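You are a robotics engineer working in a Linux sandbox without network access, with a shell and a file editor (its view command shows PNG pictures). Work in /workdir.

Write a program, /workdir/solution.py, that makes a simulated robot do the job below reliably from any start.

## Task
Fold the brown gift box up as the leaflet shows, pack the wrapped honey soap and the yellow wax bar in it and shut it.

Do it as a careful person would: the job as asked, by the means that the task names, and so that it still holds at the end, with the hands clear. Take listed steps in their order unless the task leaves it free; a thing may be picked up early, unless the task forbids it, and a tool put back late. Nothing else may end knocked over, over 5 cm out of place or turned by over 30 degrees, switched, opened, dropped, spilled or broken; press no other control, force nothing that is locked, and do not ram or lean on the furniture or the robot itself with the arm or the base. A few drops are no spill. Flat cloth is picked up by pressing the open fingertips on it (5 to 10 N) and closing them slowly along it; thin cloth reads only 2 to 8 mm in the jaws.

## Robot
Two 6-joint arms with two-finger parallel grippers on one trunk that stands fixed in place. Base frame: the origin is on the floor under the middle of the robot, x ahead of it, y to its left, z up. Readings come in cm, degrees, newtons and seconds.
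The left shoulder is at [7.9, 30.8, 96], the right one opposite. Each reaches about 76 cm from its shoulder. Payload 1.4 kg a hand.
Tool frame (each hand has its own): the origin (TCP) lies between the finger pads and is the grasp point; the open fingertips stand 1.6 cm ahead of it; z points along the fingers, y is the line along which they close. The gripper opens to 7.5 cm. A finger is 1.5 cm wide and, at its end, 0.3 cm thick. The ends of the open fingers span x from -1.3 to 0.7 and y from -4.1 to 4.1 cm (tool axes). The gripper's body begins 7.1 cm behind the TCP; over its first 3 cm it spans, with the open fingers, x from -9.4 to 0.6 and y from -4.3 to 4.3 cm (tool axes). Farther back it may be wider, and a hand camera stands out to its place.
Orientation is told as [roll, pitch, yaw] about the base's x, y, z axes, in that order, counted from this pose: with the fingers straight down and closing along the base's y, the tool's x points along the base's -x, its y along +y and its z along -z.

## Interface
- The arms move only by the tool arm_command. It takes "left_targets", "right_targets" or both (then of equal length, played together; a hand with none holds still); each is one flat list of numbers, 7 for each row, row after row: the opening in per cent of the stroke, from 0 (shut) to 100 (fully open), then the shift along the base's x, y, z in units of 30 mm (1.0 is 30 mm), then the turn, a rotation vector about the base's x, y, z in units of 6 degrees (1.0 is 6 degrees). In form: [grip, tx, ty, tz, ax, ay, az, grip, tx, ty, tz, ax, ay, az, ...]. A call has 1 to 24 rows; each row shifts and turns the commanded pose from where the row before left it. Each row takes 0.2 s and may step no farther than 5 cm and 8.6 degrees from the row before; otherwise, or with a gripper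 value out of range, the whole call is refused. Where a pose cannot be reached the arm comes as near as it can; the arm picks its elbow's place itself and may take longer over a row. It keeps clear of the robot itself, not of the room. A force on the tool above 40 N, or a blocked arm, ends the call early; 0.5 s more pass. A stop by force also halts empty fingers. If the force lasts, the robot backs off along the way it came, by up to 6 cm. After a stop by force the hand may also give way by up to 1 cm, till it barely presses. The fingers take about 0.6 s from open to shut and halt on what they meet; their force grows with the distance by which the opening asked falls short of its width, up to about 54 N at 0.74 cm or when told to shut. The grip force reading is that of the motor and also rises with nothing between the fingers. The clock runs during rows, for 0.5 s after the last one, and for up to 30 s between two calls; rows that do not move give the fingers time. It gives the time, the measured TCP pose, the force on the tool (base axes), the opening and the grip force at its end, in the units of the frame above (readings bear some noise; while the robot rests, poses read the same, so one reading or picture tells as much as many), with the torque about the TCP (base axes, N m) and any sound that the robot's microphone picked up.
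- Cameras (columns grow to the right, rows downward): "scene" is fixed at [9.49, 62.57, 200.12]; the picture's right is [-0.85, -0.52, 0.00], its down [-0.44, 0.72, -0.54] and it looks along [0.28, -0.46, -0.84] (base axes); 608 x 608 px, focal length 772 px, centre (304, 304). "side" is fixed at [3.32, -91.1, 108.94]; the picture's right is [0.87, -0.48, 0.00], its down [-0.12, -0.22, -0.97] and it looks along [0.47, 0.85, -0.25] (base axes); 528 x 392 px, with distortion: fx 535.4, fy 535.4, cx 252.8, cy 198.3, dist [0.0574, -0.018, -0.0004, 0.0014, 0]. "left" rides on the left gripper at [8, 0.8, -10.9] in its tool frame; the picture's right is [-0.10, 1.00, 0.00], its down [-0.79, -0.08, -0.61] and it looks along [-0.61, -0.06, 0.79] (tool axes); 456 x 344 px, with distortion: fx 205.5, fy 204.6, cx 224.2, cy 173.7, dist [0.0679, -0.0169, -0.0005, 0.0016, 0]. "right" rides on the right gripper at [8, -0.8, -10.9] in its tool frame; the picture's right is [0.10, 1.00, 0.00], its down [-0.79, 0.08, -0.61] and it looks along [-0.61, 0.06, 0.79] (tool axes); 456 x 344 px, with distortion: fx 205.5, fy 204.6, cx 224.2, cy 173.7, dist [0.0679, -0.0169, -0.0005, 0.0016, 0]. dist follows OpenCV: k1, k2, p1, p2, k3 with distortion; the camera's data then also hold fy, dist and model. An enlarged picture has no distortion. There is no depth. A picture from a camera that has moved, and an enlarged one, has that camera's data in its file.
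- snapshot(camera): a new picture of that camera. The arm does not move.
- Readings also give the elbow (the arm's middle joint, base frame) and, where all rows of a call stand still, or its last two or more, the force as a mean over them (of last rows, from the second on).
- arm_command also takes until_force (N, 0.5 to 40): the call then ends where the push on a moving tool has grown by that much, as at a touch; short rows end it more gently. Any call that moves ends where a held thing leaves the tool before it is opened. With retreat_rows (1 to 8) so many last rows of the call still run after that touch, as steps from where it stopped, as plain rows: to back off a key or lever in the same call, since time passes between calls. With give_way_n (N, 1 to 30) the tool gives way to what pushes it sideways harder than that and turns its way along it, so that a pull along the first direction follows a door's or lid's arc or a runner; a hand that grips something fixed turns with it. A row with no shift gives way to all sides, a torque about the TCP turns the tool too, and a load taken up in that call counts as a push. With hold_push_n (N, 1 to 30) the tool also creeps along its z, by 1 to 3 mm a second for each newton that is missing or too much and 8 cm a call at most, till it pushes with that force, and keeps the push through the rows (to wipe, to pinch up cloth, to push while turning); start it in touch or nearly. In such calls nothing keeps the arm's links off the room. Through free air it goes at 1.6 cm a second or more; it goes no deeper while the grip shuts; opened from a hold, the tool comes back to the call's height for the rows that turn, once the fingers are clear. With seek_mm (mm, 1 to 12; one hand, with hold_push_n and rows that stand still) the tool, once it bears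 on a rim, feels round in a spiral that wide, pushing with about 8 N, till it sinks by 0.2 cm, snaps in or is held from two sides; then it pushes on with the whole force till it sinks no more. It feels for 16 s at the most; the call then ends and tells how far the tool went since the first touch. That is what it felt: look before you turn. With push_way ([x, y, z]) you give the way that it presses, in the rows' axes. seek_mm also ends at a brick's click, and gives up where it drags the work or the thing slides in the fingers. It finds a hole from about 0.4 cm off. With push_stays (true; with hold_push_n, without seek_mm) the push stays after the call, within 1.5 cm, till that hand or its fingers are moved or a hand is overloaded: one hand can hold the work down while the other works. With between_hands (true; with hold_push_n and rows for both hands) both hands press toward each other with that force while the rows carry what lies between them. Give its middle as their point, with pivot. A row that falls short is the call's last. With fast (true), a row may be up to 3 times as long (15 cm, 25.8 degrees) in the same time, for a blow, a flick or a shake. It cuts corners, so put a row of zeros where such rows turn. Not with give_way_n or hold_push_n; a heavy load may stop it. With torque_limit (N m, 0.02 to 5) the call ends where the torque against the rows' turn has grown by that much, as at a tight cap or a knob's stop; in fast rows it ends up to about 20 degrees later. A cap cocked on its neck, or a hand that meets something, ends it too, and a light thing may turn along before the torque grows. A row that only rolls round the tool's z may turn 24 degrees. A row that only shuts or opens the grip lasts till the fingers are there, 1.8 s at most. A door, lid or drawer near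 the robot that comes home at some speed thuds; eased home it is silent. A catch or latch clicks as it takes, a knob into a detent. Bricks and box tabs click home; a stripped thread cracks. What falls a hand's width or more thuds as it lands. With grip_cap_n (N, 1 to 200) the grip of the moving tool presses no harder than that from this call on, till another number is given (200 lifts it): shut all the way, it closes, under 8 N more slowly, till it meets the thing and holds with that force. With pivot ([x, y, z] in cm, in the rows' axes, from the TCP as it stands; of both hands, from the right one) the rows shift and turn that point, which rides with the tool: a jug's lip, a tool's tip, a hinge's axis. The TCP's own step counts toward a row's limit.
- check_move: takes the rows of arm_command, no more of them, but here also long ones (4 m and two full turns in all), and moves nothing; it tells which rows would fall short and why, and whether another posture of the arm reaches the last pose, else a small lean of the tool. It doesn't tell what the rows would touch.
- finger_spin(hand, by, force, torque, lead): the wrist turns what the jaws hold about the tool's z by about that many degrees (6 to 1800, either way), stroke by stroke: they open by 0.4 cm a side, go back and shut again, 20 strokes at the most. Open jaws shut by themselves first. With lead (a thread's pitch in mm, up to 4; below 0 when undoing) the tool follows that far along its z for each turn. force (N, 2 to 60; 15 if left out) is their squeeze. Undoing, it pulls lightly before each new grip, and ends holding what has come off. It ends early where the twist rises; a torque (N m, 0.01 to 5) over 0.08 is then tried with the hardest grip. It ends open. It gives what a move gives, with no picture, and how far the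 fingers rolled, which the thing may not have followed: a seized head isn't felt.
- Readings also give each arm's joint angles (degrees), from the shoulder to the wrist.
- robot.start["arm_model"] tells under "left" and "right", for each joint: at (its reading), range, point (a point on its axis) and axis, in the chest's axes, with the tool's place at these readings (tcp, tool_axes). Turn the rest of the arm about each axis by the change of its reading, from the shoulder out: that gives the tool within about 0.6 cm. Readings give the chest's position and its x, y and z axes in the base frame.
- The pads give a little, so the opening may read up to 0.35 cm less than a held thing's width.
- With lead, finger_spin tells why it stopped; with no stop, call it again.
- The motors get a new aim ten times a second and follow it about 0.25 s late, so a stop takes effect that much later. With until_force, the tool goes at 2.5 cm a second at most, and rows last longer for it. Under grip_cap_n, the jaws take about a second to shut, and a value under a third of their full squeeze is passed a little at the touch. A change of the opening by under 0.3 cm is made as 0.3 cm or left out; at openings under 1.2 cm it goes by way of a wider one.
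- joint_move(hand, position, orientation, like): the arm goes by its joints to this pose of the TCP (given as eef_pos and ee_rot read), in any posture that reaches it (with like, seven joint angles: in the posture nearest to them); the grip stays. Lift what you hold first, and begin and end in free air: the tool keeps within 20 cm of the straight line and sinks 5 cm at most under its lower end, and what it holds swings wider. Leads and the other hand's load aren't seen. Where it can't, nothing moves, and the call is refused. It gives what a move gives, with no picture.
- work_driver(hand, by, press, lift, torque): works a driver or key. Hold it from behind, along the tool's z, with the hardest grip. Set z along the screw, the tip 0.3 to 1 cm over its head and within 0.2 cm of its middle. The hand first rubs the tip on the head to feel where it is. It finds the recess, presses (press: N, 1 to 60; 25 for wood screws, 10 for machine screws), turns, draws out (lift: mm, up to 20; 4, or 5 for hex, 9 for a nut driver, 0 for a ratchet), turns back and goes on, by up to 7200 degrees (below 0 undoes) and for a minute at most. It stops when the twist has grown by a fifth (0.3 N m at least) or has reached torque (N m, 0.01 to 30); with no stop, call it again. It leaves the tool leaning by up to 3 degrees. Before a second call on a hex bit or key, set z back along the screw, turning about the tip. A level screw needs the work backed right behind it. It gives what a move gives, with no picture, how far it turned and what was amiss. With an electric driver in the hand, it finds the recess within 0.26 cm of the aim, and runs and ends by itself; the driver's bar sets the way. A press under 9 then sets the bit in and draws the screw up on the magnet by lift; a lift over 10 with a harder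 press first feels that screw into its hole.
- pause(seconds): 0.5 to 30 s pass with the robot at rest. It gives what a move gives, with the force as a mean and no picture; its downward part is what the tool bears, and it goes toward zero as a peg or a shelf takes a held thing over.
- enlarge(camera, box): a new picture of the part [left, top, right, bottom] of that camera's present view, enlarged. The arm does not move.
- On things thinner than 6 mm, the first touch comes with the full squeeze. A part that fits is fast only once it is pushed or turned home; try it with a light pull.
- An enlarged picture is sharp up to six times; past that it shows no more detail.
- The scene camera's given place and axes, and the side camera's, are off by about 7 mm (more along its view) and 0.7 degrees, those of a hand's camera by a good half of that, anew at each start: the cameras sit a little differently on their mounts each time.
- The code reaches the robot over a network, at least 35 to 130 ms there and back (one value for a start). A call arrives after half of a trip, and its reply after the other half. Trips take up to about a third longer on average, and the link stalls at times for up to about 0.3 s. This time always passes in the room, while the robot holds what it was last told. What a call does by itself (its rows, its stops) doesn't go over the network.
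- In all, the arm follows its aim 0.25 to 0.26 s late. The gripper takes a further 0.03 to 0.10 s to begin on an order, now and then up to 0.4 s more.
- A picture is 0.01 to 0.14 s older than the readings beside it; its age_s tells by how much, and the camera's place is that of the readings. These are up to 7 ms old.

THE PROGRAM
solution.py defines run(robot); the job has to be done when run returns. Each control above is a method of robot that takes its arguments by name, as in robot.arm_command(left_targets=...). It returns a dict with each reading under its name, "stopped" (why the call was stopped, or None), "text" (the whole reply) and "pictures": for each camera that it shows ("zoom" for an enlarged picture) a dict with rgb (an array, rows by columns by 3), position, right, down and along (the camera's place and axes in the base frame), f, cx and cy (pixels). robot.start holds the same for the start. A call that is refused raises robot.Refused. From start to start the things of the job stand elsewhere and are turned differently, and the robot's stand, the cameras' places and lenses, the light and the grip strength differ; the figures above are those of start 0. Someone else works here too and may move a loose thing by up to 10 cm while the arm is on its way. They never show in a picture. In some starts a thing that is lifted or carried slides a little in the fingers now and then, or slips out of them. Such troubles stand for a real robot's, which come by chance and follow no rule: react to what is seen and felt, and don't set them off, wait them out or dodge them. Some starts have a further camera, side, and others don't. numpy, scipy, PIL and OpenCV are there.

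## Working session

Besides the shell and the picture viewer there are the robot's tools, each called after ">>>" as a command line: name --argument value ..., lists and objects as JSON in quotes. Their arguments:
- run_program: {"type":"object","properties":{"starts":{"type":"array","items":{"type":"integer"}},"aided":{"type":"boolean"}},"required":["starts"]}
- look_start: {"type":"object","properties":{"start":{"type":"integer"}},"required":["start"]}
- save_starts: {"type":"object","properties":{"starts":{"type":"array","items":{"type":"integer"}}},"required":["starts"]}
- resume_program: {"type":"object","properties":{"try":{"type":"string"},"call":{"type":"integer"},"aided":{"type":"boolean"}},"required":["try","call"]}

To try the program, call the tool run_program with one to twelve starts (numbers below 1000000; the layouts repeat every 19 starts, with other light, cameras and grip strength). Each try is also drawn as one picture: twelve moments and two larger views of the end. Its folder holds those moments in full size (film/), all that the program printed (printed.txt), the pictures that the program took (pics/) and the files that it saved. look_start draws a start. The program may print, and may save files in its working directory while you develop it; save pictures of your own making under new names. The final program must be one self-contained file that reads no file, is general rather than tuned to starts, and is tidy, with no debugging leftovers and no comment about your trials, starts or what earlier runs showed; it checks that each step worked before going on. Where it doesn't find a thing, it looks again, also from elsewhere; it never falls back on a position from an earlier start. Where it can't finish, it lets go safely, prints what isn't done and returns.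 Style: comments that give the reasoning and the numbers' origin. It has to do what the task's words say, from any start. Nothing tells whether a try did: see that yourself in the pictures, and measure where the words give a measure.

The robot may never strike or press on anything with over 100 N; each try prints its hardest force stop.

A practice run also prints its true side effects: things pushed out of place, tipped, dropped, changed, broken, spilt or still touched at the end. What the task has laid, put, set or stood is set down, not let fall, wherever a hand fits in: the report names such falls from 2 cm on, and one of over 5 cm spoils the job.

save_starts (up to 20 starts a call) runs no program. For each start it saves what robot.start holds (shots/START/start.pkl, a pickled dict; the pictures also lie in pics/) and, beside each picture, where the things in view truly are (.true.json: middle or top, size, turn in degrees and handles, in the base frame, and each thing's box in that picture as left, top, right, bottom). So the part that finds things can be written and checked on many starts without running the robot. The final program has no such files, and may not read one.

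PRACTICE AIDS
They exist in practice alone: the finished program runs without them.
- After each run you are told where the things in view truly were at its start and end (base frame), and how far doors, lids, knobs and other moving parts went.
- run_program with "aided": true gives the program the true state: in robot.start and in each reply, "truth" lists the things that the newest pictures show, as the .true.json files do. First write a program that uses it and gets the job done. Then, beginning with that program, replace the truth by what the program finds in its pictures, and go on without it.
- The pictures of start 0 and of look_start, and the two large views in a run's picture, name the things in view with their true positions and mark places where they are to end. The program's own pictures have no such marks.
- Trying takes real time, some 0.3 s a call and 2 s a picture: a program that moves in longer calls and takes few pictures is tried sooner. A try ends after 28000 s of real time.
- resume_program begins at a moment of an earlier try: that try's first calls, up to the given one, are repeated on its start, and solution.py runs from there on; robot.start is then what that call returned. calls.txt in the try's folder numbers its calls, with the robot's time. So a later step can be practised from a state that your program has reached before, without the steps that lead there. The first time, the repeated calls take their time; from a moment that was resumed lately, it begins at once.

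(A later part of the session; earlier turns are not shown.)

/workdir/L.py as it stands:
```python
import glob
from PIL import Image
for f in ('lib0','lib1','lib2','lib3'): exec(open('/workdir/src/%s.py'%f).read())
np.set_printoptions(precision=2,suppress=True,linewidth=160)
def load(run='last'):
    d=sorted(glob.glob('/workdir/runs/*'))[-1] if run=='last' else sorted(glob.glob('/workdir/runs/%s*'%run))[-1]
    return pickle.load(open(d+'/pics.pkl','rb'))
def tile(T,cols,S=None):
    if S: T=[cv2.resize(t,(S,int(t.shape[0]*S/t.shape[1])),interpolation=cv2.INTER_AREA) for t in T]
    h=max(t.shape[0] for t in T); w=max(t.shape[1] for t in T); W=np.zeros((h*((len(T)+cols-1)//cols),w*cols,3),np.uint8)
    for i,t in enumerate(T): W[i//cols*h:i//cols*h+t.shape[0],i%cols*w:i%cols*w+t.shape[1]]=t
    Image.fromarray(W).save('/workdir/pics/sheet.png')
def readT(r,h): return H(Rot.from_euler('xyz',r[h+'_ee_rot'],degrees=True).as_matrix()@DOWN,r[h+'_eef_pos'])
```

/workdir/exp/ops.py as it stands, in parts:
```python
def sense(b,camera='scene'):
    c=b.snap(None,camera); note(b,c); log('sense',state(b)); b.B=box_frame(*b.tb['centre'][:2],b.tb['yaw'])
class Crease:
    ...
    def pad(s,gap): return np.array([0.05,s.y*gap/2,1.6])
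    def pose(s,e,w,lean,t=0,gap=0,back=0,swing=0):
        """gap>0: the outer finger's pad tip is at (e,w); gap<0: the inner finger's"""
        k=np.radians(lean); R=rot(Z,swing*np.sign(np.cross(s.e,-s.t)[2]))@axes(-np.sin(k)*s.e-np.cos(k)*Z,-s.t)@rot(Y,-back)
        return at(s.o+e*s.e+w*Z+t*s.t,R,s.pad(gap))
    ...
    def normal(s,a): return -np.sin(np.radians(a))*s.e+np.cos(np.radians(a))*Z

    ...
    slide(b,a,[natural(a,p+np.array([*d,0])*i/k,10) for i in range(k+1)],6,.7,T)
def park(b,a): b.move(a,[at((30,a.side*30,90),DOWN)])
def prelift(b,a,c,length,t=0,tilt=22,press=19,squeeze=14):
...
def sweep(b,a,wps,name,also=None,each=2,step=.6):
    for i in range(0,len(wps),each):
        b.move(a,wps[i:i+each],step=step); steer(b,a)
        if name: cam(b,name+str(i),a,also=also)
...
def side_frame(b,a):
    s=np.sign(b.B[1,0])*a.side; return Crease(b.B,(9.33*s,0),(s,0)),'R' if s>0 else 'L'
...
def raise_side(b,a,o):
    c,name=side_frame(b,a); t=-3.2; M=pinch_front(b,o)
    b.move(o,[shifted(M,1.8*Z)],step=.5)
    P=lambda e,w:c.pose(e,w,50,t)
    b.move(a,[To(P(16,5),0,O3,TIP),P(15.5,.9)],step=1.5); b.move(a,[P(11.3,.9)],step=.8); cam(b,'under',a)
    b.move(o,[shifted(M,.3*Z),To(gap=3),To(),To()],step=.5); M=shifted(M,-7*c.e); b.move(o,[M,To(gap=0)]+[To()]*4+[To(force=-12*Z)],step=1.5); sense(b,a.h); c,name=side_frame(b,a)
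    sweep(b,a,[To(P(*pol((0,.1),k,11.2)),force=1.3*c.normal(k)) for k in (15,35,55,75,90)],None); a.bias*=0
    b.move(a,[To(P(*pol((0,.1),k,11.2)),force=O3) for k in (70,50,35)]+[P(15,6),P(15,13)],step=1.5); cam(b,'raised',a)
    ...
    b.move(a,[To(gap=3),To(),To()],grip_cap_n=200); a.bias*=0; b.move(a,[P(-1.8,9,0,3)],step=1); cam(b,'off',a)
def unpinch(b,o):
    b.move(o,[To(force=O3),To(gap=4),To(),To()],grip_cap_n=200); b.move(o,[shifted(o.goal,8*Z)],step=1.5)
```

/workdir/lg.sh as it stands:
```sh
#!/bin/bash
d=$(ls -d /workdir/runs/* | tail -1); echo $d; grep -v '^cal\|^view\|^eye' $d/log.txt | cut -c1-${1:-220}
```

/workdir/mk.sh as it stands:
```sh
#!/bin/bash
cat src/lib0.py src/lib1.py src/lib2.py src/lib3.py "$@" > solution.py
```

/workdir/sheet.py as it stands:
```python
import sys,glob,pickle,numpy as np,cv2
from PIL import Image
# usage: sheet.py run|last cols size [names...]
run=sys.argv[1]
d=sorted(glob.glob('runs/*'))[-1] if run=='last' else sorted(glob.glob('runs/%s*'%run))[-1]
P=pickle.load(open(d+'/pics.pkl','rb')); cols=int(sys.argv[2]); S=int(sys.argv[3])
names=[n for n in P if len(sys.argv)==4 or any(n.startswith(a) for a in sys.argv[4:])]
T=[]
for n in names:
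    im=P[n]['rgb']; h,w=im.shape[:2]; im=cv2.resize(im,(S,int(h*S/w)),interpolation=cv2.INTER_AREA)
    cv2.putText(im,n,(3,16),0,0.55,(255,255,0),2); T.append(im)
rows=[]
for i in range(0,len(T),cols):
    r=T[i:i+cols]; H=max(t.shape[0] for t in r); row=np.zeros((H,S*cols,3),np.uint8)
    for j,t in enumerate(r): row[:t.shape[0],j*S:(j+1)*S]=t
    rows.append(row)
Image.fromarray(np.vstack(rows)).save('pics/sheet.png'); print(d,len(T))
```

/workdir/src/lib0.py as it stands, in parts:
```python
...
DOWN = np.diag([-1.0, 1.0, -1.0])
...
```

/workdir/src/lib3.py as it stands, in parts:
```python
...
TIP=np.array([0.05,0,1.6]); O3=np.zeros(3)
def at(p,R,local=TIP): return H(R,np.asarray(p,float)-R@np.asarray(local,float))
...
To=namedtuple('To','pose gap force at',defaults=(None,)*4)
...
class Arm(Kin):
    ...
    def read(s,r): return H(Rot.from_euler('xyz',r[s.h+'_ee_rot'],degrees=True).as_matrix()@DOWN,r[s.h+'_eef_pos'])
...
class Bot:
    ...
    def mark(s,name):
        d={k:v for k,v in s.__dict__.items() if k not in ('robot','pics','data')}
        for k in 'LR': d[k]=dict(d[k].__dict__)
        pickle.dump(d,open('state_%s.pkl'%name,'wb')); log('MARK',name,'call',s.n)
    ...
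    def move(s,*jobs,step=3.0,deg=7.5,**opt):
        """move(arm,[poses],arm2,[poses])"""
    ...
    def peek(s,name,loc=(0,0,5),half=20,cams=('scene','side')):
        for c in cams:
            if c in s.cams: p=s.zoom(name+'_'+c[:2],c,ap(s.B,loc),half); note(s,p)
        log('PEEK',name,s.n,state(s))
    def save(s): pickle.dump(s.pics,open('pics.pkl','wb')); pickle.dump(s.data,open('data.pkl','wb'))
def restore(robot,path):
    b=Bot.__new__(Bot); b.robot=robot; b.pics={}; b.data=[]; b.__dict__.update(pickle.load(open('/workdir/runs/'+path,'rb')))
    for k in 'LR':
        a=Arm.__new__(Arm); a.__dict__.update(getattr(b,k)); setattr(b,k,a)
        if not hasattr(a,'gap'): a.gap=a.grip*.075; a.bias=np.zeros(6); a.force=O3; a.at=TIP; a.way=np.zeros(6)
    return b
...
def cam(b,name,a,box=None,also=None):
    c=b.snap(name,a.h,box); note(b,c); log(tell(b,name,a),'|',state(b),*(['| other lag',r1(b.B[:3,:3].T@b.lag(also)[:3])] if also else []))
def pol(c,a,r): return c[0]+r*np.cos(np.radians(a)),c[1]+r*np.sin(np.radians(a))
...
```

```bash
cd /workdir; cat runs/052_start15/log.txt | cut -c1-220; ls runs/052_start15
```

```text
pinch l217 tip 2.4 -5.6 3.4 lag 0.2 0.0 0.3 (1) F -2 -1 1 w 0.99
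under r221 tip 21.1 -3.1 0.6 lag -0.5 -0.1 0.3 (1) F 4 2 -1 w 0.00 | front=82 outerR=3 topR=1 | box -1.3 -0.1 1.0 tilt 6
sense front=87 innerR=2 outerR=2 topR=2 | box -1.7 -0.1 0.0
raised r229 tip 24.3 -3.4 12.9 lag 0.0 0.2 0.1 (0) F -1 -0 -2 w 0.00 | outerR=39 | box -0.1 0.0 0.0
righted r232 tip 12.2 5.6 12.5 lag -0.0 -0.0 -0.1 (0) F 1 3 -1 w 0.00 | back=90 lid=1 outerR=37 wingR=4 | box -0.1 0.0 0.0 tilt 1
rset r234 tip 17.3 9.3 12.2 lag 0.1 0.1 -0.1 (1) F -3 -6 1 w 0.00 | back=83 wingR=2 | box -0.1 0.0 0.0
sense  | box -0.1 0.0 0.0
MARK raised call 235
up0 r238 tip 12.1 -3.4 10.8 lag 0.1 0.2 -0.1 (1) F 1 1 -1 w 0.00 | bearR=86 fearR=87 innerR=2 outerR=74 topR=3 | box 0.0 0.0 0.0 | other lag 0.5 0.2 0.6
up2 r240 tip 7.9 -3.3 11.0 lag -0.1 0.1 0.0 (0) F 2 -1 2 w 0.00 | bearR=90 fearR=90 innerR=8 outerR=90 topR=9 | box 0.0 0.0 0.0 | other lag 0.5 0.2 0.6
roll0 r242 tip 5.4 -3.2 10.2 lag 0.6 -0.0 -0.2 (1) F 0 4 2 w 4.03 | innerR=13 topR=35 | box 0.0 0.0 0.0 | other lag 0.5 0.2 0.6
roll2 r244 tip 5.0 -3.2 6.4 lag -0.5 0.0 0.4 (1) F 0 0 2 w 6.34 | bearR=91 fearR=89 outerR=86 topR=86 | box 0.0 0.0 0.0 | other lag 0.5 0.2 0.6
die0 r246 tip 5.1 -3.3 5.8 lag -0.5 0.1 -0.0 (1) F 1 -2 4 w 5.61 | bearR=89 innerR=26 outerR=86 topR=84 | box 0.0 0.0 0.0 | other lag 0.5 0.2 0.6
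die1 r248 tip 4.9 -3.0 5.6 lag 0.2 -0.2 -0.8 (1) F -2 2 4 w 4.75 | bearR=92 innerR=30 outerR=87 topR=82 | box 0.0 0.0 0.0 | other lag 0.5 0.2 0.6
  >> 249 the right forearm leant on something, up to 7 N
die2 r250 tip 5.4 -2.7 5.1 lag 0.5 -0.5 -1.0 (1) F -0 -1 7 w 3.80 | bearR=96 fearR=90 innerR=32 lid=-2 outerR=90 topR=86 | box 0.0 0.0 0.0 | other lag 0.5 0.2 0.7
  >> 251 the right forearm leant on something, up to 8 N
die3 r252 tip 6.5 -2.5 4.6 lag 0.3 -0.7 -1.0 (2) F -0 -1 9 w 2.77 | bearR=95 fearR=95 innerR=53 lid=-4 topR=85 | box 0.0 0.0 0.0 | other lag 0.5 0.2 0.7
  >> 253 the right forearm leant on something, up to 11 N
die4 r254 tip 7.4 -2.3 4.2 lag 0.3 -0.9 -0.8 (4) F 1 -0 10 w 1.85 | bearR=94 innerR=75 | box 0.0 0.0 0.0 | other lag 0.5 0.2 0.7
  >> 255 the right forearm leant on something, up to 9 N
click r256 tip 7.9 -2.4 4.1 lag 0.6 -0.8 -0.8 (5) F -0 -0 15 w 1.58 | bearR=93 fearR=90 innerR=80 lid=-1 | box 0.0 0.0 0.0 | other lag 0.5 0.2 0.7
MARK click call 256
down r258 tip 7.9 -2.9 1.6 lag 0.6 -0.3 1.2 (4) F 2 -1 23 w 2.11 | bearR=89 lid=-2 outerR=89 topR=86 | box 0.0 0.0 0.0
hard r261 tip 8.2 -2.6 1.7 lag 0.4 -0.6 1.1 (4) F -0 2 6 w 0.89 | innerR=109 outerR=90 topR=71 | box 0.0 0.0 0.0
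off r264 tip 8.4 -3.3 8.9 lag 0.1 0.1 0.1 (0) F -1 3 -0 w 2.97 | back=82 bearR=85 fearR=84 innerR=58 outerR=51 topR=50 | box 0.0 0.0 0.0
sense  | box 0.0 0.0 0.0
PEEK end 271  | box 0.0 0.0 0.0
MARK side1 call 271
calls.txt
data.pkl
film
film.png
log.txt
pics
pics.pkl
printed.txt
solution.py
state_click.pkl
state_raised.pkl
state_side1.pkl
```

```bash
cd /workdir; python3 sheet.py 052 4 400 roll die click down hard off end; cat runs/052_start15/printed.txt | tail -20; ls runs/052_start15/film
```

```text
runs/052_start15 13
00_444s.png
01_444s.png
02_468s.png
03_468s.png
04_487s.png
05_487s.png
06_513s.png
07_513s.png
08_527s.png
09_527s.png
10_528s.png
11_528s.png
```

View /workdir/pics/sheet.png

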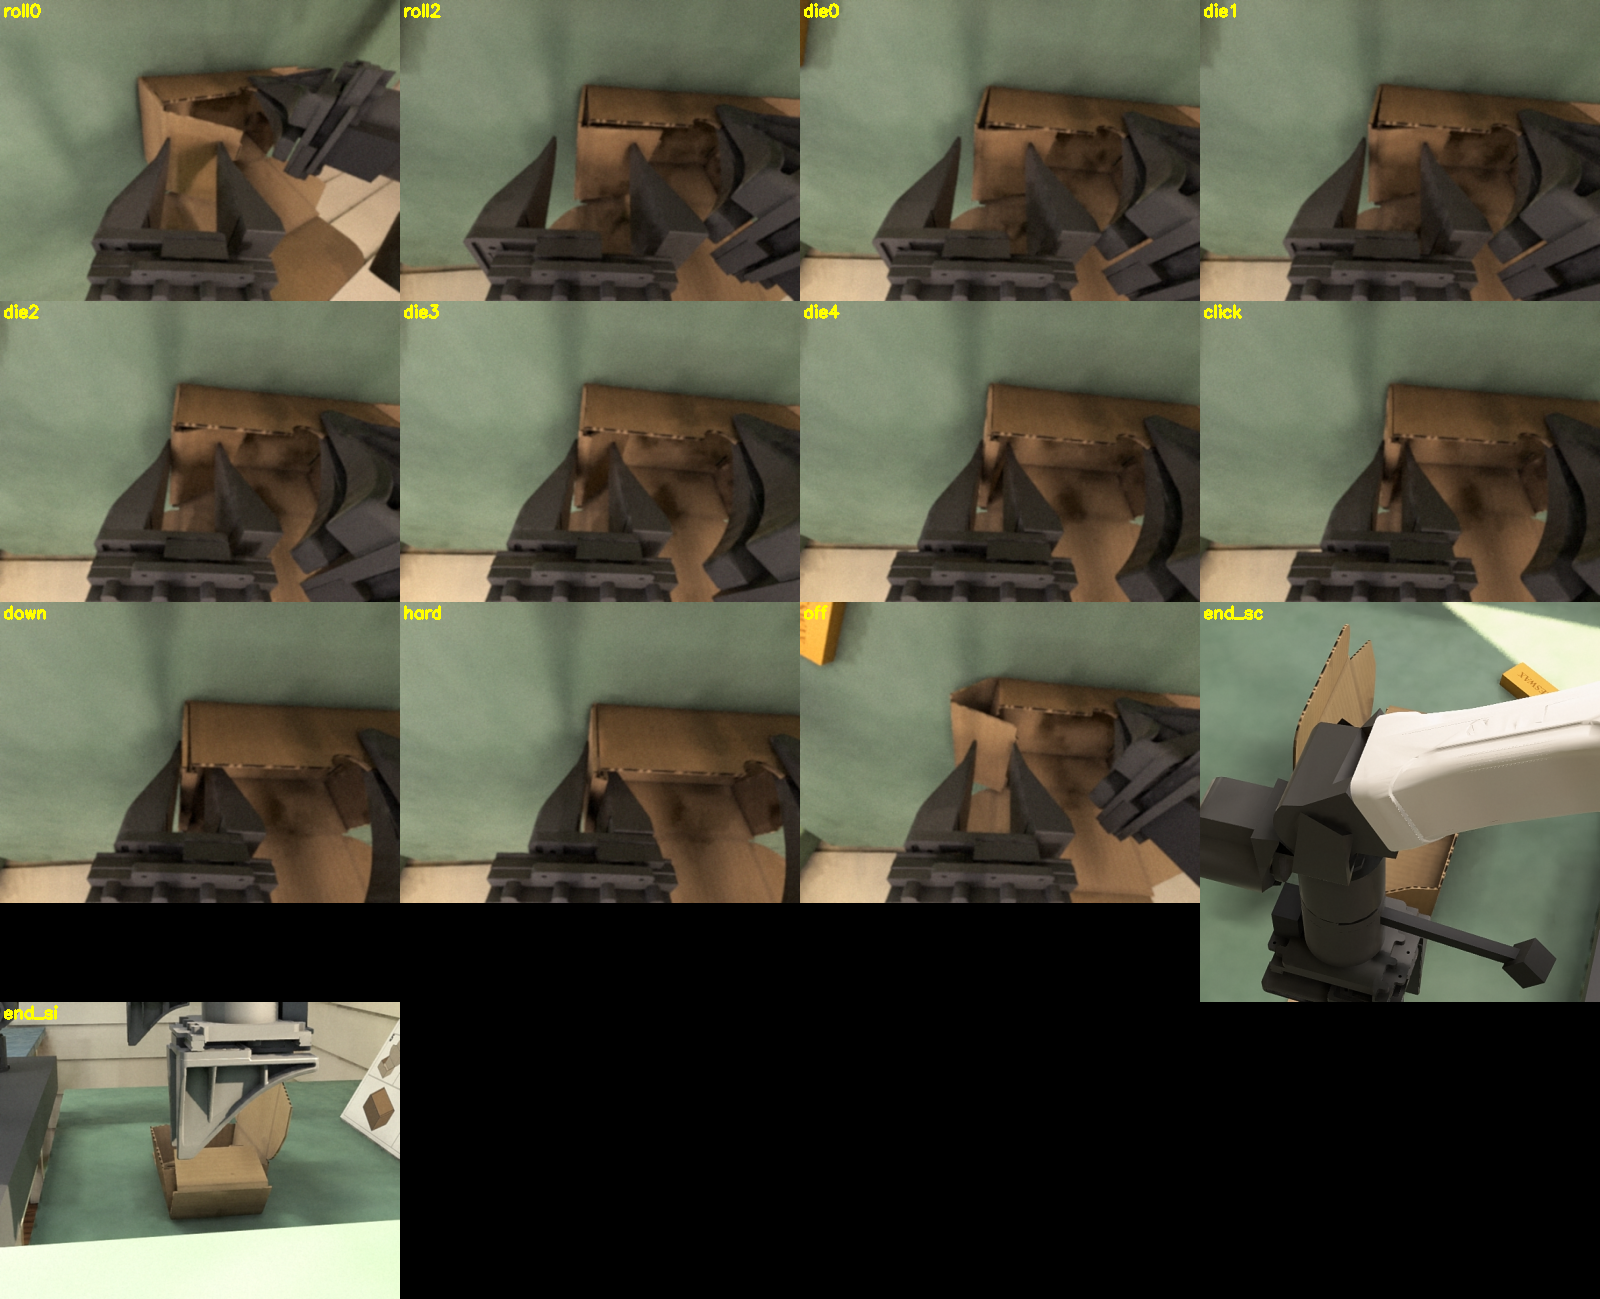

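```bash
cd /workdir; python3 - <<'E'
from L import *
P=load('052')
for t in P['hard']['truth']:
    if 'box' in t['name']: print({k:v for k,v in t.items() if k not in('box',)})
E
cat > exp/e30.py <<'E'
def roll_side(b,a,o,back=18):
    c,name=side_frame(b,a); t=-3.2
    P=lambda e,w,lean=50,g=0:c.pose(e,w,lean,t,-g,back=back*(50-lean)/50)
    b.move(a,[To(P(16,12),0,O3,TIP),P(15,5,58),P(*pol((0,0),32,10.5),58)],step=2)
    sweep(b,a,[To(P(*pol((0,.1),k,11)),force=1.1*c.normal(k)) for k in (55,75,90,98)],None,o)
    def roll(phi,r,lean,slack=None,g=None,f=3.5):
        e,w=pol(pol((0,6.44),min(phi-20,160),.68),phi,r); n=c.normal(phi); e+=.14*np.sin(np.radians(phi))+.3*(phi<180); w-=.14*np.cos(np.radians(phi))
        g=slack-e if g is None else g
        return To(P(e,w,lean,g),g,f*(n if phi<=200 else n[2]*Z),c.pad(-g))
    sweep(b,a,[roll(120,4.5,40,g=2),roll(140,4.5,28,g=4),roll(160,4.3,14,g=6),roll(180,4.2,4,g=6.2)],'roll',o)
    sweep(b,a,[roll(195,4.1,0,1.0),roll(210,4,0,.6),roll(225,3.8,0,.3),roll(240,3.6,0,.14),roll(255,3.4,0,.14)],'die',o,each=1)
    b.mark('die')
    b.move(a,[To(P(-.82,3.3,0,.96),0,O3,c.pad(-.96))]+[To()]*5,grip_cap_n=30); cam(b,'click',a,also=o); b.peek('cl',(9,0,5),14); b.mark('click')
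    b.move(a,[To()]*4,grip_cap_n=10); cam(b,'soft',a)
    b.move(a,[To(P(-.82,2.8,0,.96),force=-22*Z)],step=.3); cam(b,'down',a)
    b.move(a,[To(force=O3)]); b.move(a,[To()]*4,grip_cap_n=50); cam(b,'hard',a)
    b.move(a,[To(gap=3),To(),To()],grip_cap_n=200); a.bias*=0; b.move(a,[P(-1.8,9,0,3)],step=1); cam(b,'off',a)
def run(robot):
    b=restore(robot,'052_start15/state_raised.pkl')
    try:
        roll_side(b,b.R,b.L); unpinch(b,b.L); park(b,b.L); park(b,b.R); sense(b); b.peek('end'); b.mark('side1')
    finally: b.save()
E
./mk.sh exp/ops.py exp/e30.py
```

```text
{'name': 'brown gift box', 'centre': [37.5, 2.1, 74.2], 'size': [18.6, 10.8, 0.3], 'yaw': -90.0, 'tilt': 0, 'foot_top_z': [74.0, 74.3]}
{'name': 'brown gift box inside', 'top': [37.9, 2.1, 74.3], 'size': [14.2, 8.1], 'yaw': -90.0}
{'name': 'brown gift box right front ear', 'centre': [34.3, -6.9, 77.3], 'handles': [[36.1, -6.9, 77.0]], 'moves': 'turns', 'axis': [-0.06, 0.0, 1.0], 'pivot': [31.9, -6.9, 77.4], 'now': 89.5, 'shut_open': [90.0, 0.0]}
{'name': 'brown gift box right outer wall', 'centre': [37.4, -7.2, 77.3], 'moves': 'turns', 'axis': [-1.0, 0.0, 0.0], 'pivot': [37.4, -7.2, 74.2], 'now': 89.9, 'shut_open': [90.0, 0.0]}
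{'name': 'brown gift box right inner wall', 'centre': [37.4, -6.6, 77.6], 'handles': [[37.4, -6.6, 75.2]], 'moves': 'turns', 'axis': [-1.0, 0.0, 0.0], 'pivot': [37.4, -6.6, 80.7], 'now': 109.4, 'shut_open': [90.0, 0.0]}
{'name': 'brown gift box front wall', 'centre': [31.9, 2.1, 77.3], 'moves': 'turns', 'axis': [0.0, 1.0, 0.0], 'pivot': [32.1, 2.1, 74.1], 'now': 86.8, 'shut_open': [90.0, 0.0]}
{'name': 'brown gift box right wall top', 'centre': [37.4, -6.9, 80.6], 'moves': 'turns', 'axis': [-1.0, 0.0, 0.0], 'pivot': [37.4, -7.2, 80.5], 'now': 70.7, 'shut_open': [90.0, 0.0]}
{'name': 'brown gift box right back ear', 'centre': [40.9, -6.9, 77.4], 'handles': [[39.0, -6.9, 77.3]], 'moves': 'turns', 'axis': [-0.13, 0.0, -0.99], 'pivot': [43.3, -6.9, 77.4], 'now': 89.5, 'shut_open': [90.0, 0.0]}
{'name': 'brown gift box left front ear', 'centre': [34.3, 11.7, 77.3], 'handles': [[36.0, 12.2, 77.0]], 'moves': 'turns', 'axis': [0.06, 0.0, -1.0], 'pivot': [31.9, 11.1, 77.4], 'now': 74.8, 'shut_open': [90.0, 0.0]}
{'name': 'brown gift box left back ear', 'centre': [41.0, 11.4, 77.4], 'handles': [[39.1, 11.6, 77.3]], 'moves': 'turns', 'axis': [0.13, 0.0, 0.99], 'pivot': [43.3, 11.1, 77.4], 'now': 82.9, 'shut_open': [90.0, 0.0]}
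{'name': 'brown gift box left outer wall', 'centre': [37.5, 14.6, 74.2], 'moves': 'turns', 'axis': [1.0, 0.0, 0.0], 'pivot': [37.5, 11.4, 74.2], 'now': 0.1, 'shut_open': [90.0, 0.0]}
{'name': 'brown gift box back wall', 'centre': [43.3, 2.1, 77.3], 'moves': 'turns', 'axis': [0.0, -1.0, 0.0], 'pivot': [42.9, 2.1, 74.2], 'now': 82.7, 'shut_open': [90.0, 0.0]}
{'name': 'brown gift box right lid wing', 'centre': [44.4, -8.5, 85.6], 'handles': [[44.5, -10.7, 86.7]], 'moves': 'turns', 'axis': [-0.15, 0.0, -0.99], 'pivot': [44.4, -6.1, 85.4], 'now': 1.4, 'shut_open': [90.0, 0.0]}
{'name': 'brown gift box left wall top', 'centre': [37.6, 18.1, 74.2], 'moves': 'turns', 'axis': [1.0, 0.0, 0.0], 'pivot': [37.6, 17.7, 74.2], 'now': -0.0, 'shut_open': [90.0, 0.0]}
{'name': 'brown gift box lid', 'centre': [44.5, 2.1, 85.6], 'moves': 'turns', 'axis': [0.0, -1.0, 0.0], 'pivot': [43.7, 2.1, 80.4], 'now': -1.6, 'shut_open': [90.0, 0.0]}
```

>>> resume_program --try "052_start15" --call 235 --aided true

```text
start 15: the program ran to its end; ended at 530 s after 38 calls; force stops 0; side effects: none; picture: runs/053_start15/film.png
truly, at the start (base frame, cm): brown gift box middle [33.4, -0.6, 74.1], turned -14.0 degrees; wrapped honey soap middle [45.7, 46.3, 75.0], turned 114.0 degrees; brown gift box inside top [33.5, -0.2, 74.3], turned -14.0 degrees; yellow wax bar middle [31.9, -22.1, 74.8], turned -24.0 degrees; brown gift box front wall middle [31.4, -8.9, 74.1], turned to 0.0 degrees (shut 90.0, open 0.0); brown gift box right front ear middle [42.5, -11.4, 74.1], turned to -0.0 degrees (shut 90.0, open 0.0); brown gift box left front ear middle [20.3, -6.1, 74.1], turned to -0.0 degrees (shut 90.0, open 0.0); brown gift box tuck flap middle [39.2, 23.7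, 74.1], turned to -0.0 degrees (shut 90.0, open 0.0); brown gift box left lid wing middle [27.1, 18.3, 74.1], turned to 0.0 degrees (shut 90.0, open 0.0); brown gift box lid middle [37.3, 15.9, 74.1], turned to -0.0 degrees (shut 90.0, open 0.0); brown gift box right outer wall middle [45.5, -3.5, 74.1], turned to -0.0 degrees (shut 90.0, open 0.0); brown gift box left outer wall middle [21.2, 2.3, 74.1], turned to -0.0 degrees (shut 90.0, open 0.0); brown gift box back wall middle [35.4, 7.7, 74.1], turned to -0.0 degrees (shut 90.0, open 0.0); brown gift box left back ear middle [24.3, 10.2, 74.1], turned to 0.0 degrees (shut 90.0, open 0.0); brown gift box right wall top middle [48.9, -4.3, 74.1], turned to 0.0 degrees (shut 90.0, open 0.0); brown gift box right lid wing middle [47.6, 13.4, 74.1], turned to 0.0 degrees (shut 90.0, open 0.0)
truly, at the end (base frame, cm): brown gift box middle [37.5, 2.2, 74.1], turned -90.0 degrees; wrapped honey soap middle [45.7, 46.3, 75.0], turned 114.0 degrees; yellow wax bar middle [28.2, -22.7, 74.8], turned -35.0 degrees; brown gift box left inner wall middle [37.5, 21.6, 74.2], turned to -0.0 degrees (shut 90.0, open 0.0); brown gift box left wall top middle [37.5, 18.2, 74.2], turned to -0.0 degrees (shut 90.0, open 0.0); brown gift box left front ear middle [34.0, 11.8, 77.4], turned to 74.7 degrees (shut 90.0, open 0.0); brown gift box left outer wall middle [37.5, 14.7, 74.2], turned to 0.2 degrees (shut 90.0, open 0.0); brown gift box left lid wing middle [44.3, 12.7, 85.6], turned to 0.3 degrees (shut 90.0, open 0.0); brown gift box right wall top middle [37.4, -11.1, 79.3], turned to 51.2 degrees (shut 90.0, open 0.0); brown gift box left back ear middle [40.9, 11.5, 77.4], turned to 82.9 degrees (shut 90.0, open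 0.0); brown gift box right inner wall middle [37.5, -8.1, 80.6], turned to 60.2 degrees (shut 90.0, open 0.0); brown gift box right lid wing middle [44.2, -8.4, 85.6], turned to 1.4 degrees (shut 90.0, open 0.0); brown gift box right outer wall middle [37.4, -9.2, 76.6], turned to 50.1 degrees (shut 90.0, open 0.0); brown gift box right front ear middle [34.0, -7.1, 77.5], turned to 83.8 degrees (shut 90.0, open 0.0); brown gift box right back ear middle [40.9, -7.0, 77.4], turned to 84.7 degrees (shut 90.0, open 0.0); brown gift box front wall middle [31.6, 2.2, 77.2], turned to 82.2 degrees (shut 90.0, open 0.0)
truly, parts that move: brown gift box front wall turns from 90 (shut) to 0 (open) degrees: 0 at the start, 0 to 87.4 on the way, 82.2 at the end; brown gift box right front ear turns from 90 (shut) to 0 (open) degrees: -0 at the start, -0 to 90 on the way, 83.8 at the end; brown gift box left front ear turns from 90 (shut) to 0 (open) degrees: -0 at the start, -0 to 74.9 on the way, 74.7 at the end; brown gift box tuck flap turns from 90 (shut) to 0 (open) degrees: -0 at the start, -0 to 16.6 on the way, 16.6 at the end; brown gift box left lid wing turns from 90 (shut) to 0 (open) degrees: 0 at the start, 0 to 0.3 on the way, 0.3 at the end; brown gift box lid turns from 90 (shut) to 0 (open) degrees: -0 at the start, -0.7 to 1.3 on the way, 0.9 at the end; brown gift box right outer wall turns from 90 (shut) to 0 (open) degrees: -0 at the start, -0 to 90.4 on the way, 50.1 at the end; brown gift box left outer wall turns from 90 (shut) to 0 (open) degrees: -0 at the start, -0 to 0.2 on the way, 0.2 at the end
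```

```bash
cd /workdir; ./lg.sh
```

```text
/workdir/runs/053_start15
roll0 r240 tip 5.4 -3.2 10.1 lag 0.6 0.0 -0.1 (1) F 2 -3 -0 w 4.03 | bearR=90 fearR=90 innerR=13 outerR=90 topR=36 | box 0.0 0.0 0.0 | other lag 0.5 0.2 0.6
roll2 r242 tip 5.0 -3.4 6.4 lag -0.5 0.2 0.4 (1) F 1 -3 2 w 6.01 | bearR=89 fearR=89 outerR=86 topR=87 | box 0.0 0.0 0.0 | other lag 0.5 0.2 0.6
die0 r244 tip 5.2 -3.3 5.7 lag -0.5 0.1 0.0 (2) F -0 0 3 w 5.61 | innerR=27 topR=85 | box 0.0 0.0 0.0 | other lag 0.5 0.2 0.6
die1 r246 tip 5.1 -3.3 4.7 lag 0.1 0.1 0.1 (2) F 4 -4 5 w 4.72 | innerR=36 outerR=88 topR=88 | box 0.0 0.0 0.0 | other lag 0.5 0.2 0.6
die2 r248 tip 5.7 -3.1 4.5 lag 0.2 -0.1 -0.4 (2) F -0 -1 5 w 3.76 | bearR=91 innerR=42 outerR=89 topR=89 | box 0.0 0.0 0.0 | other lag 0.5 0.2 0.6
die3 r250 tip 6.6 -2.9 3.6 lag 0.1 -0.3 0.0 (1) F -2 1 2 w 2.74 | back=84 bearR=89 innerR=61 topR=91 | box 0.0 0.0 0.0 | other lag 0.5 0.2 0.6
die4 r252 tip 7.4 -2.9 3.6 lag 0.3 -0.3 -0.2 (0) F 3 -2 3 w 1.88 | innerR=74 topR=90 | box 0.0 0.0 0.0 | other lag 0.5 0.2 0.6
MARK die call 252
click r254 tip 7.9 -2.9 3.7 lag 0.6 -0.3 -0.4 (1) F 3 -1 4 w 1.45 | innerR=93 outerR=90 topR=76 | box 0.0 0.0 0.0 | other lag 0.5 0.2 0.6
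PEEK cl 256  | box 0.0 0.0 0.0
MARK click call 256
soft r258 tip 7.9 -3.0 3.7 lag 0.6 -0.2 -0.4 (1) F 0 1 4 w 1.49 |  | box -0.1 0.0 0.0
down r260 tip 8.3 -3.5 2.4 lag 0.2 0.3 0.4 (2) F -2 2 19 w 1.58 | outerR=89 | box -0.1 0.0 0.0
hard r263 tip 8.2 -3.0 2.8 lag 0.3 -0.2 0.0 (1) F 0 -1 0 w 0.86 | innerR=112 outerR=90 topR=68 | box -0.1 0.0 0.0
off r266 tip 8.5 -3.5 8.8 lag 0.1 0.3 0.2 (1) F -3 3 -1 w 3.04 | back=83 bearR=85 fearR=84 innerR=60 outerR=51 topR=51 | box -0.1 0.0 0.0
  >> 268 left hand out of reach, approached as far as the arm can: row 4 (row 4: the arm would meet the other arm; short by 0.8 cm and 0.0 degrees)
sense outerR=50 | box -0.1 0.0 0.0
PEEK end 273  | box 0.0 0.0 0.0
MARK side1 call 273
```

```bash
cd /workdir; cat > exp/e31.py <<'E'
def run(robot):
    b=restore(robot,'053_start15/state_click.pkl'); a=b.R; o=b.L
    try:
        c,name=side_frame(b,a); t=-3.2
        P=lambda e,w,lean=50,g=0:c.pose(e,w,lean,t,-g,back=18*(50-lean)/50)
        b.move(a,[To()]*5,grip_cap_n=200); cam(b,'hard',a)
        b.move(a,[To()]*4,grip_cap_n=10); cam(b,'soft',a)
        b.move(a,[To(P(-.82,2.8,0,.96),force=-24*Z)],step=.3); cam(b,'down',a)
        b.move(a,[To(force=O3)]); b.move(a,[To()]*4,grip_cap_n=200); cam(b,'hard2',a)
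        b.move(a,[To()]*4,grip_cap_n=10)
        b.move(a,[To(P(-.82,2.,0,.96),force=-24*Z)],step=.3); cam(b,'down2',a)
        b.move(a,[To(force=O3),To(gap=3),To(),To()],grip_cap_n=200); a.bias*=0; b.move(a,[P(-1.8,9,0,3)],step=1); cam(b,'off',a)
    finally: b.save()
E
./mk.sh exp/ops.py exp/e31.py
python3 - <<'E'
from L import *
S=pickle.load(open('shots/15/start.pkl','rb'))
P=load('027'); print([k for k in P])
E
```

```text
['righttips', 'rightc0', 'rightc1', 'rightc2', 'rightc3', 'rightc4', 'rightc5', 'rightc6', 'rightc7', 'lefttips', 'leftc0', 'leftc1', 'leftc2', 'leftc3', 'leftc4', 'leftc5', 'leftc6', 'leftc7', 'pre', 'under', 'f30', 'f60', 'f90', 'f120', 'f120_sc', 'f120_si', 'f135', 'f150', 'f165', 'f175', 'f175_sc', 'f175_si']
```

>>> resume_program --try "053_start15" --call 256 --aided true

```text
start 15: the program ran to its end; ended at 527 s after 15 calls; force stops 0; side effects: gate box front is still touched; picture: runs/054_start15/film.png
truly, at the start (base frame, cm): brown gift box middle [33.4, -0.6, 74.1], turned -14.0 degrees; wrapped honey soap middle [45.7, 46.3, 75.0], turned 114.0 degrees; brown gift box inside top [33.5, -0.2, 74.3], turned -14.0 degrees; yellow wax bar middle [31.9, -22.1, 74.8], turned -24.0 degrees; brown gift box front wall middle [31.4, -8.9, 74.1], turned to 0.0 degrees (shut 90.0, open 0.0); brown gift box right front ear middle [42.5, -11.4, 74.1], turned to -0.0 degrees (shut 90.0, open 0.0); brown gift box left front ear middle [20.3, -6.1, 74.1], turned to -0.0 degrees (shut 90.0, open 0.0); brown gift box tuck flap middle [39.2, 23.7, 74.1], turned to -0.0 degrees (shut 90.0, open 0.0); brown gift box left lid wing middle [27.1, 18.3, 74.1], turned to 0.0 degrees (shut 90.0, open 0.0); brown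 gift box lid middle [37.3, 15.9, 74.1], turned to -0.0 degrees (shut 90.0, open 0.0); brown gift box right outer wall middle [45.5, -3.5, 74.1], turned to -0.0 degrees (shut 90.0, open 0.0); brown gift box left outer wall middle [21.2, 2.3, 74.1], turned to -0.0 degrees (shut 90.0, open 0.0); brown gift box back wall middle [35.4, 7.7, 74.1], turned to -0.0 degrees (shut 90.0, open 0.0); brown gift box left back ear middle [24.3, 10.2, 74.1], turned to 0.0 degrees (shut 90.0, open 0.0); brown gift box right wall top middle [48.9, -4.3, 74.1], turned to 0.0 degrees (shut 90.0, open 0.0); brown gift box right lid wing middle [47.6, 13.4, 74.1], turned to 0.0 degrees (shut 90.0, open 0.0)
truly, at the end (base frame, cm): brown gift box middle [37.3, 2.0, 74.2], turned -90.0 degrees; wrapped honey soap middle [45.7, 46.3, 75.0], turned 114.0 degrees; brown gift box inside top [37.7, 2.0, 74.3], turned -90.0 degrees; yellow wax bar middle [28.2, -22.7, 74.8], turned -35.0 degrees; brown gift box front wall middle [31.8, 2.1, 77.3], turned to 87.3 degrees (shut 90.0, open 0.0); brown gift box right wall top middle [37.3, -7.0, 80.5], turned to 84.5 degrees (shut 90.0, open 0.0); brown gift box left front ear middle [34.2, 11.7, 77.3], turned to 74.7 degrees (shut 90.0, open 0.0); brown gift box right front ear middle [34.1, -7.0, 77.3], turned to 89.5 degrees (shut 90.0, open 0.0); brown gift box right inner wall middle [37.3, -6.6, 77.4], turned to 94.8 degrees (shut 90.0, open 0.0); brown gift box right outer wall middle [37.3, -7.3, 77.3], turned to 89.6 degrees (shut 90.0, open 0.0); brown gift box right lid wing middle [43.0, -8.5, 85.7], turned to 1.4 degrees (shut 90.0, open 0.0); brown gift box right back ear middle [40.4, -7.0, 77.3], turned to 89.5 degrees (shut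 90.0, open 0.0); brown gift box left back ear middle [40.6, 11.3, 77.3], turned to 82.9 degrees (shut 90.0, open 0.0); brown gift box left outer wall middle [37.5, 14.5, 74.2], turned to 0.3 degrees (shut 90.0, open 0.0); brown gift box back wall middle [42.9, 2.0, 77.3], turned to 87.5 degrees (shut 90.0, open 0.0); brown gift box lid middle [43.2, 2.0, 85.7], turned to 0.7 degrees (shut 90.0, open 0.0)
truly, parts that move: brown gift box front wall turns from 90 (shut) to 0 (open) degrees: 0 at the start, 0 to 87.3 on the way, 87.3 at the end; brown gift box right front ear turns from 90 (shut) to 0 (open) degrees: -0 at the start, -0 to 90 on the way, 89.5 at the end; brown gift box left front ear turns from 90 (shut) to 0 (open) degrees: -0 at the start, -0 to 74.8 on the way, 74.7 at the end; brown gift box tuck flap turns from 90 (shut) to 0 (open) degrees: -0 at the start, -0 to -0 on the way, -0 at the end; brown gift box left lid wing turns from 90 (shut) to 0 (open) degrees: 0 at the start, 0 to 0 on the way, 0 at the end; brown gift box lid turns from 90 (shut) to 0 (open) degrees: -0 at the start, -0 to 1.3 on the way, 0.7 at the end; brown gift box right outer wall turns from 90 (shut) to 0 (open) degrees: -0 at the start, -0 to 90.4 on the way, 89.6 at the end; brown gift box left outer wall turns from 90 (shut) to 0 (open) degrees: -0 at the start, -0 to 0.3 on the way, 0.3 at the end
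```

```bash
cd /workdir; ./lg.sh
```

```text
/workdir/runs/054_start15
hard r258 tip 8.1 -2.9 3.7 lag 0.4 -0.3 -0.4 (1) F 1 0 5 w 0.86 | innerR=111 topR=69 | box -0.1 0.0 0.0
soft r260 tip 8.2 -2.9 3.7 lag 0.3 -0.3 -0.4 (1) F -0 -1 2 w 0.89 |  | box -0.1 0.0 0.0
  >> 261 heard: click, click
down r262 tip 8.6 -3.9 1.2 lag -0.1 0.7 1.6 (2) F -4 3 13 w 0.96 | back=87 innerR=95 topR=86 | box -0.1 0.0 0.0
hard2 r265 tip 8.3 -3.4 1.5 lag 0.2 0.2 1.3 (1) F -2 2 -6 w 0.86 |  | box 0.0 0.0 0.0
down2 r268 tip 8.6 -4.3 0.9 lag -0.1 1.1 1.1 (3) F -3 3 15 w 0.92 |  | box 0.1 -0.2 -1.0
off r271 tip 8.5 -3.3 9.2 lag 0.0 0.1 -0.2 (0) F 0 1 -2 w 2.97 | topR=84 | box 0.1 -0.2 0.0
```

```bash
cd /workdir
python3 - <<'E'
s=open('exp/ops.py').read()
i=s.index('def roll_side'); j=s.index('def unpinch')
s=s[:i]+'''def roll_side(b,a,o,back=18):
    c,name=side_frame(b,a); t=-3.0
    P=lambda e,w,lean=50,g=0:c.pose(e,w,lean,t,-g,back=back*(50-lean)/50)
    b.move(a,[To(P(16,12),0,O3,TIP),P(15,5,58),P(*pol((0,0),32,10.5),58)],step=2)
    sweep(b,a,[To(P(*pol((0,.1),k,11)),force=1.1*c.normal(k)) for k in (55,75,90,98)],None,o)
    def roll(phi,r,lean,slack=None,g=None,f=3.5):
        e,w=pol(pol((0,6.44),min(phi-20,160),.68),phi,r); n=c.normal(phi); e+=.14*np.sin(np.radians(phi))+.3*(phi<180); w-=.14*np.cos(np.radians(phi))
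        g=slack-e if g is None else g
        return To(P(e,w,lean,g),g,f*(n if phi<=200 else n[2]*Z),c.pad(-g))
    sweep(b,a,[roll(120,4.5,40,g=2),roll(140,4.5,28,g=4),roll(160,4.3,14,g=6),roll(180,4.2,4,g=6.2)],None,o)
    sweep(b,a,[roll(195,4.1,0,1.0),roll(210,4,0,.6),roll(225,3.8,0,.3),roll(240,3.6,0,.14),roll(255,3.4,0,.14)],None,o,each=1); cam(b,'die',a,also=o)
    b.move(a,[To(P(-.82,3.3,0,.96),0,O3,c.pad(-.96))]+[To()]*5,grip_cap_n=200); cam(b,'hard',a,also=o)
    b.move(a,[To()]*3,grip_cap_n=10)
    b.move(a,[To(P(-.82,3,0,.96),force=-22*Z)],step=.3); cam(b,'down',a)
    b.move(a,[To(force=O3),To(gap=3),To(),To()],grip_cap_n=200); a.bias*=0; b.move(a,[P(-1.8,9,0,3)],step=1); cam(b,'off',a)
'''+s[j:]
s=s.replace("def park(b,a): b.move(a,[at((30,a.side*30,90),DOWN)])","def park(b,a): b.move(a,[at((30,a.side*30,92),DOWN)])")
open('exp/ops.py','w').write(s)
E
cat > exp/e32.py <<'E'
def run(robot):
    b=restore(robot,'052_start15/state_raised.pkl')
    try:
        roll_side(b,b.R,b.L); park(b,b.R); unpinch(b,b.L); park(b,b.L); sense(b); b.mark('side1')
        raise_side(b,b.L,b.R); sense(b,'left'); roll_side(b,b.L,b.R); park(b,b.L); unpinch(b,b.R); park(b,b.R); sense(b); b.peek('end'); b.mark('tray')
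    finally: b.save()
E
./mk.sh exp/ops.py exp/e32.py
```

```text
(no output)
```

>>> resume_program --try "052_start15" --call 235 --aided true

```text
start 15: the program ran to its end; ended at 601 s after 67 calls; force stops 0; side effects: none; picture: runs/055_start15/film.png
truly, at the start (base frame, cm): brown gift box middle [33.4, -0.6, 74.1], turned -14.0 degrees; wrapped honey soap middle [45.7, 46.3, 75.0], turned 114.0 degrees; brown gift box inside top [33.5, -0.2, 74.3], turned -14.0 degrees; yellow wax bar middle [31.9, -22.1, 74.8], turned -24.0 degrees; brown gift box front wall middle [31.4, -8.9, 74.1], turned to 0.0 degrees (shut 90.0, open 0.0); brown gift box right front ear middle [42.5, -11.4, 74.1], turned to -0.0 degrees (shut 90.0, open 0.0); brown gift box left front ear middle [20.3, -6.1, 74.1], turned to -0.0 degrees (shut 90.0, open 0.0); brown gift box tuck flap middle [39.2, 23.7, 74.1], turned to -0.0 degrees (shut 90.0, open 0.0); brown gift box left lid wing middle [27.1, 18.3, 74.1], turned to 0.0 degrees (shut 90.0, open 0.0); brown gift box lid middle [37.3, 15.9, 74.1], turned to -0.0 degrees (shut 90.0, open 0.0); brown gift box right outer wall middle [45.5, -3.5, 74.1], turned to -0.0 degrees (shut 90.0, open 0.0); brown gift box left outer wall middle [21.2, 2.3, 74.1], turned to -0.0 degrees (shut 90.0, open 0.0); brown gift box back wall middle [35.4, 7.7, 74.1], turned to -0.0 degrees (shut 90.0, open 0.0); brown gift box left back ear middle [24.3, 10.2, 74.1], turned to 0.0 degrees (shut 90.0, open 0.0); brown gift box right wall top middle [48.9, -4.3, 74.1], turned to 0.0 degrees (shut 90.0, open 0.0); brown gift box right lid wing middle [47.6, 13.4, 74.1], turned to 0.0 degrees (shut 90.0, open 0.0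)
truly, at the end (base frame, cm): brown gift box middle [37.2, 2.1, 74.1], turned -89.0 degrees; wrapped honey soap middle [45.7, 46.3, 75.0], turned 114.0 degrees; brown gift box inside top [37.6, 2.1, 74.3], turned -89.0 degrees; yellow wax bar middle [28.2, -22.7, 74.8], turned -35.0 degrees; brown gift box left inner wall middle [37.0, 21.5, 74.2], turned to 0.1 degrees (shut 90.0, open 0.0); brown gift box left lid wing middle [43.0, 12.7, 85.7], turned to -0.5 degrees (shut 90.0, open 0.0); brown gift box left wall top middle [37.0, 18.1, 74.2], turned to -0.0 degrees (shut 90.0, open 0.0); brown gift box left front ear middle [33.9, 11.7, 77.2], turned to 75.0 degrees (shut 90.0, open 0.0); brown gift box left outer wall middle [37.1, 14.6, 74.2], turned to 0.1 degrees (shut 90.0, open 0.0); brown gift box right lid wing middle [43.2, -8.3, 85.7], turned to 1.3 degrees (shut 90.0, open 0.0); brown gift box left back ear middle [40.2, 11.4, 77.2], turned to 82.9 degrees (shut 90.0, open 0.0); brown gift box right wall top middle [37.4, -6.9, 80.5], turned to 82.5 degrees (shut 90.0, open 0.0); brown gift box right front ear middle [34.2, -7.0, 77.2], turned to 89.5 degrees (shut 90.0, open 0.0); brown gift box right outer wall middle [37.4, -7.3, 77.3], turned to 89.6 degrees (shut 90.0, open 0.0); brown gift box right inner wall middle [37.4, -6.6, 77.4], turned to 96.8 degrees (shut 90.0, open 0.0); brown gift box right back ear middle [40.5, -6.9, 77.2], turned to 89.5 degrees (shut 90.0, open 0.0)
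truly, parts that move: brown gift box front wall turns from 90 (shut) to 0 (open) degrees: 0 at the start, 0 to 88.1 on the way, 87.9 at the end; brown gift box right front ear turns from 90 (shut) to 0 (open) degrees: -0 at the start, -0 to 90 on the way, 89.5 at the end; brown gift box left front ear turns from 90 (shut) to 0 (open) degrees: -0 at the start, -0 to 102.4 on the way, 75 at the end; brown gift box tuck flap turns from 90 (shut) to 0 (open) degrees: -0 at the start, -0 to 16.6 on the way, 16.2 at the end; brown gift box left lid wing turns from 90 (shut) to 0 (open) degrees: 0 at the start, -0.5 to 0.3 on the way, -0.5 at the end; brown gift box lid turns from 90 (shut) to 0 (open) degrees: -0 at the start, -1.5 to 1.3 on the way, -1.2 at the end; brown gift box right outer wall turns from 90 (shut) to 0 (open) degrees: -0 at the start, -0 to 90.4 on the way, 89.6 at the end; brown gift box left outer wall turns from 90 (shut) to 0 (open) degrees: -0 at the start, -0 to 0.3 on the way, 0.1 at the end
```

```bash
cd /workdir; ./lg.sh
```

```text
/workdir/runs/055_start15
  >> 245 stopped in row 1 (right hand): the held thing left the tool; the commanded pose is now the measured one
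die r247 tip 7.4 -2.8 3.5 lag 0.2 -0.2 -0.1 (1) F 0 -0 3 w 1.78 | bearR=89 fearR=89 innerR=82 outerR=89 topR=84 | box 0.0 0.0 0.0 | other lag 0.5 0.3 0.7
hard r249 tip 8.2 -2.7 3.6 lag 0.3 -0.3 -0.3 (1) F 0 -1 2 w 0.86 | innerR=111 outerR=90 topR=69 | box -0.1 0.0 0.0 | other lag 0.5 0.2 0.7
  >> 251 heard: click, click
down r252 tip 8.5 -3.4 1.6 lag 0.1 0.4 1.4 (2) F -3 1 12 w 0.92 | back=87 innerR=97 topR=84 | box -0.1 0.0 0.0
off r255 tip 8.5 -3.2 8.9 lag 0.1 0.2 0.1 (1) F 0 -0 -1 w 2.97 | back=87 topR=83 | box -0.1 0.0 0.0
sense  | box -0.1 0.0 0.0
MARK side1 call 260
pinch r263 tip -2.5 -5.8 3.7 lag -0.1 0.2 -0.0 (0) F -1 1 2 w 2.24
under l267 tip -20.9 -3.3 0.7 lag 0.3 0.1 0.2 (1) F -1 2 -1 w 0.00 | front=88 | box 0.8 -0.4 1.0 tilt 2
sense  | box 0.1 -0.2 1.0 tilt 1
raised l275 tip -24.5 -3.5 12.7 lag 0.2 0.3 0.3 (1) F -1 3 -2 w 0.00 |  | box -0.0 0.0 0.0 tilt 1
sense  | box -0.0 0.0 0.0 tilt 1
die l287 tip -7.9 -3.2 3.2 lag 0.2 0.2 0.2 (1) F 1 0 0 w 1.75 | fearL=82 | box -0.0 0.0 0.0 | other lag -0.2 0.4 0.3
hard l289 tip -8.5 -3.2 3.2 lag 0.0 0.2 0.1 (1) F 2 2 1 w 0.20 | fearL=90 | box -0.0 0.0 0.0 | other lag -0.2 0.4 0.3
down l292 tip -8.7 -3.6 2.4 lag 0.2 0.6 0.6 (2) F 1 3 15 w 0.26 |  | box -0.0 0.0 0.0
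off l295 tip -8.9 -3.4 8.6 lag 0.3 0.4 0.4 (1) F 1 -1 -2 w 3.00 | fearL=75 | box -0.0 0.0 0.0
sense  | box -0.0 -0.1 0.0
PEEK end 302  | box 0.0 0.0 0.0
MARK tray call 302
```

```bash
cd /workdir; python3 sheet.py 055 3 450 under raised end_si; grep -n "^26[0-9]" runs/055_start15/calls.txt | cut -c1-260
```

```text
runs/055_start15 3
260:260 527.5 s snapshot
261:261 533.5 s arm_command
262:262 535.1 s arm_command
263:263 536.7 s arm_command
264:264 538.6 s arm_command
265:265 541.8 s arm_command
266:266 543.6 s arm_command
267:267 543.7 s snapshot
268:268 545.7 s arm_command
269:269 550.5 s arm_command
```

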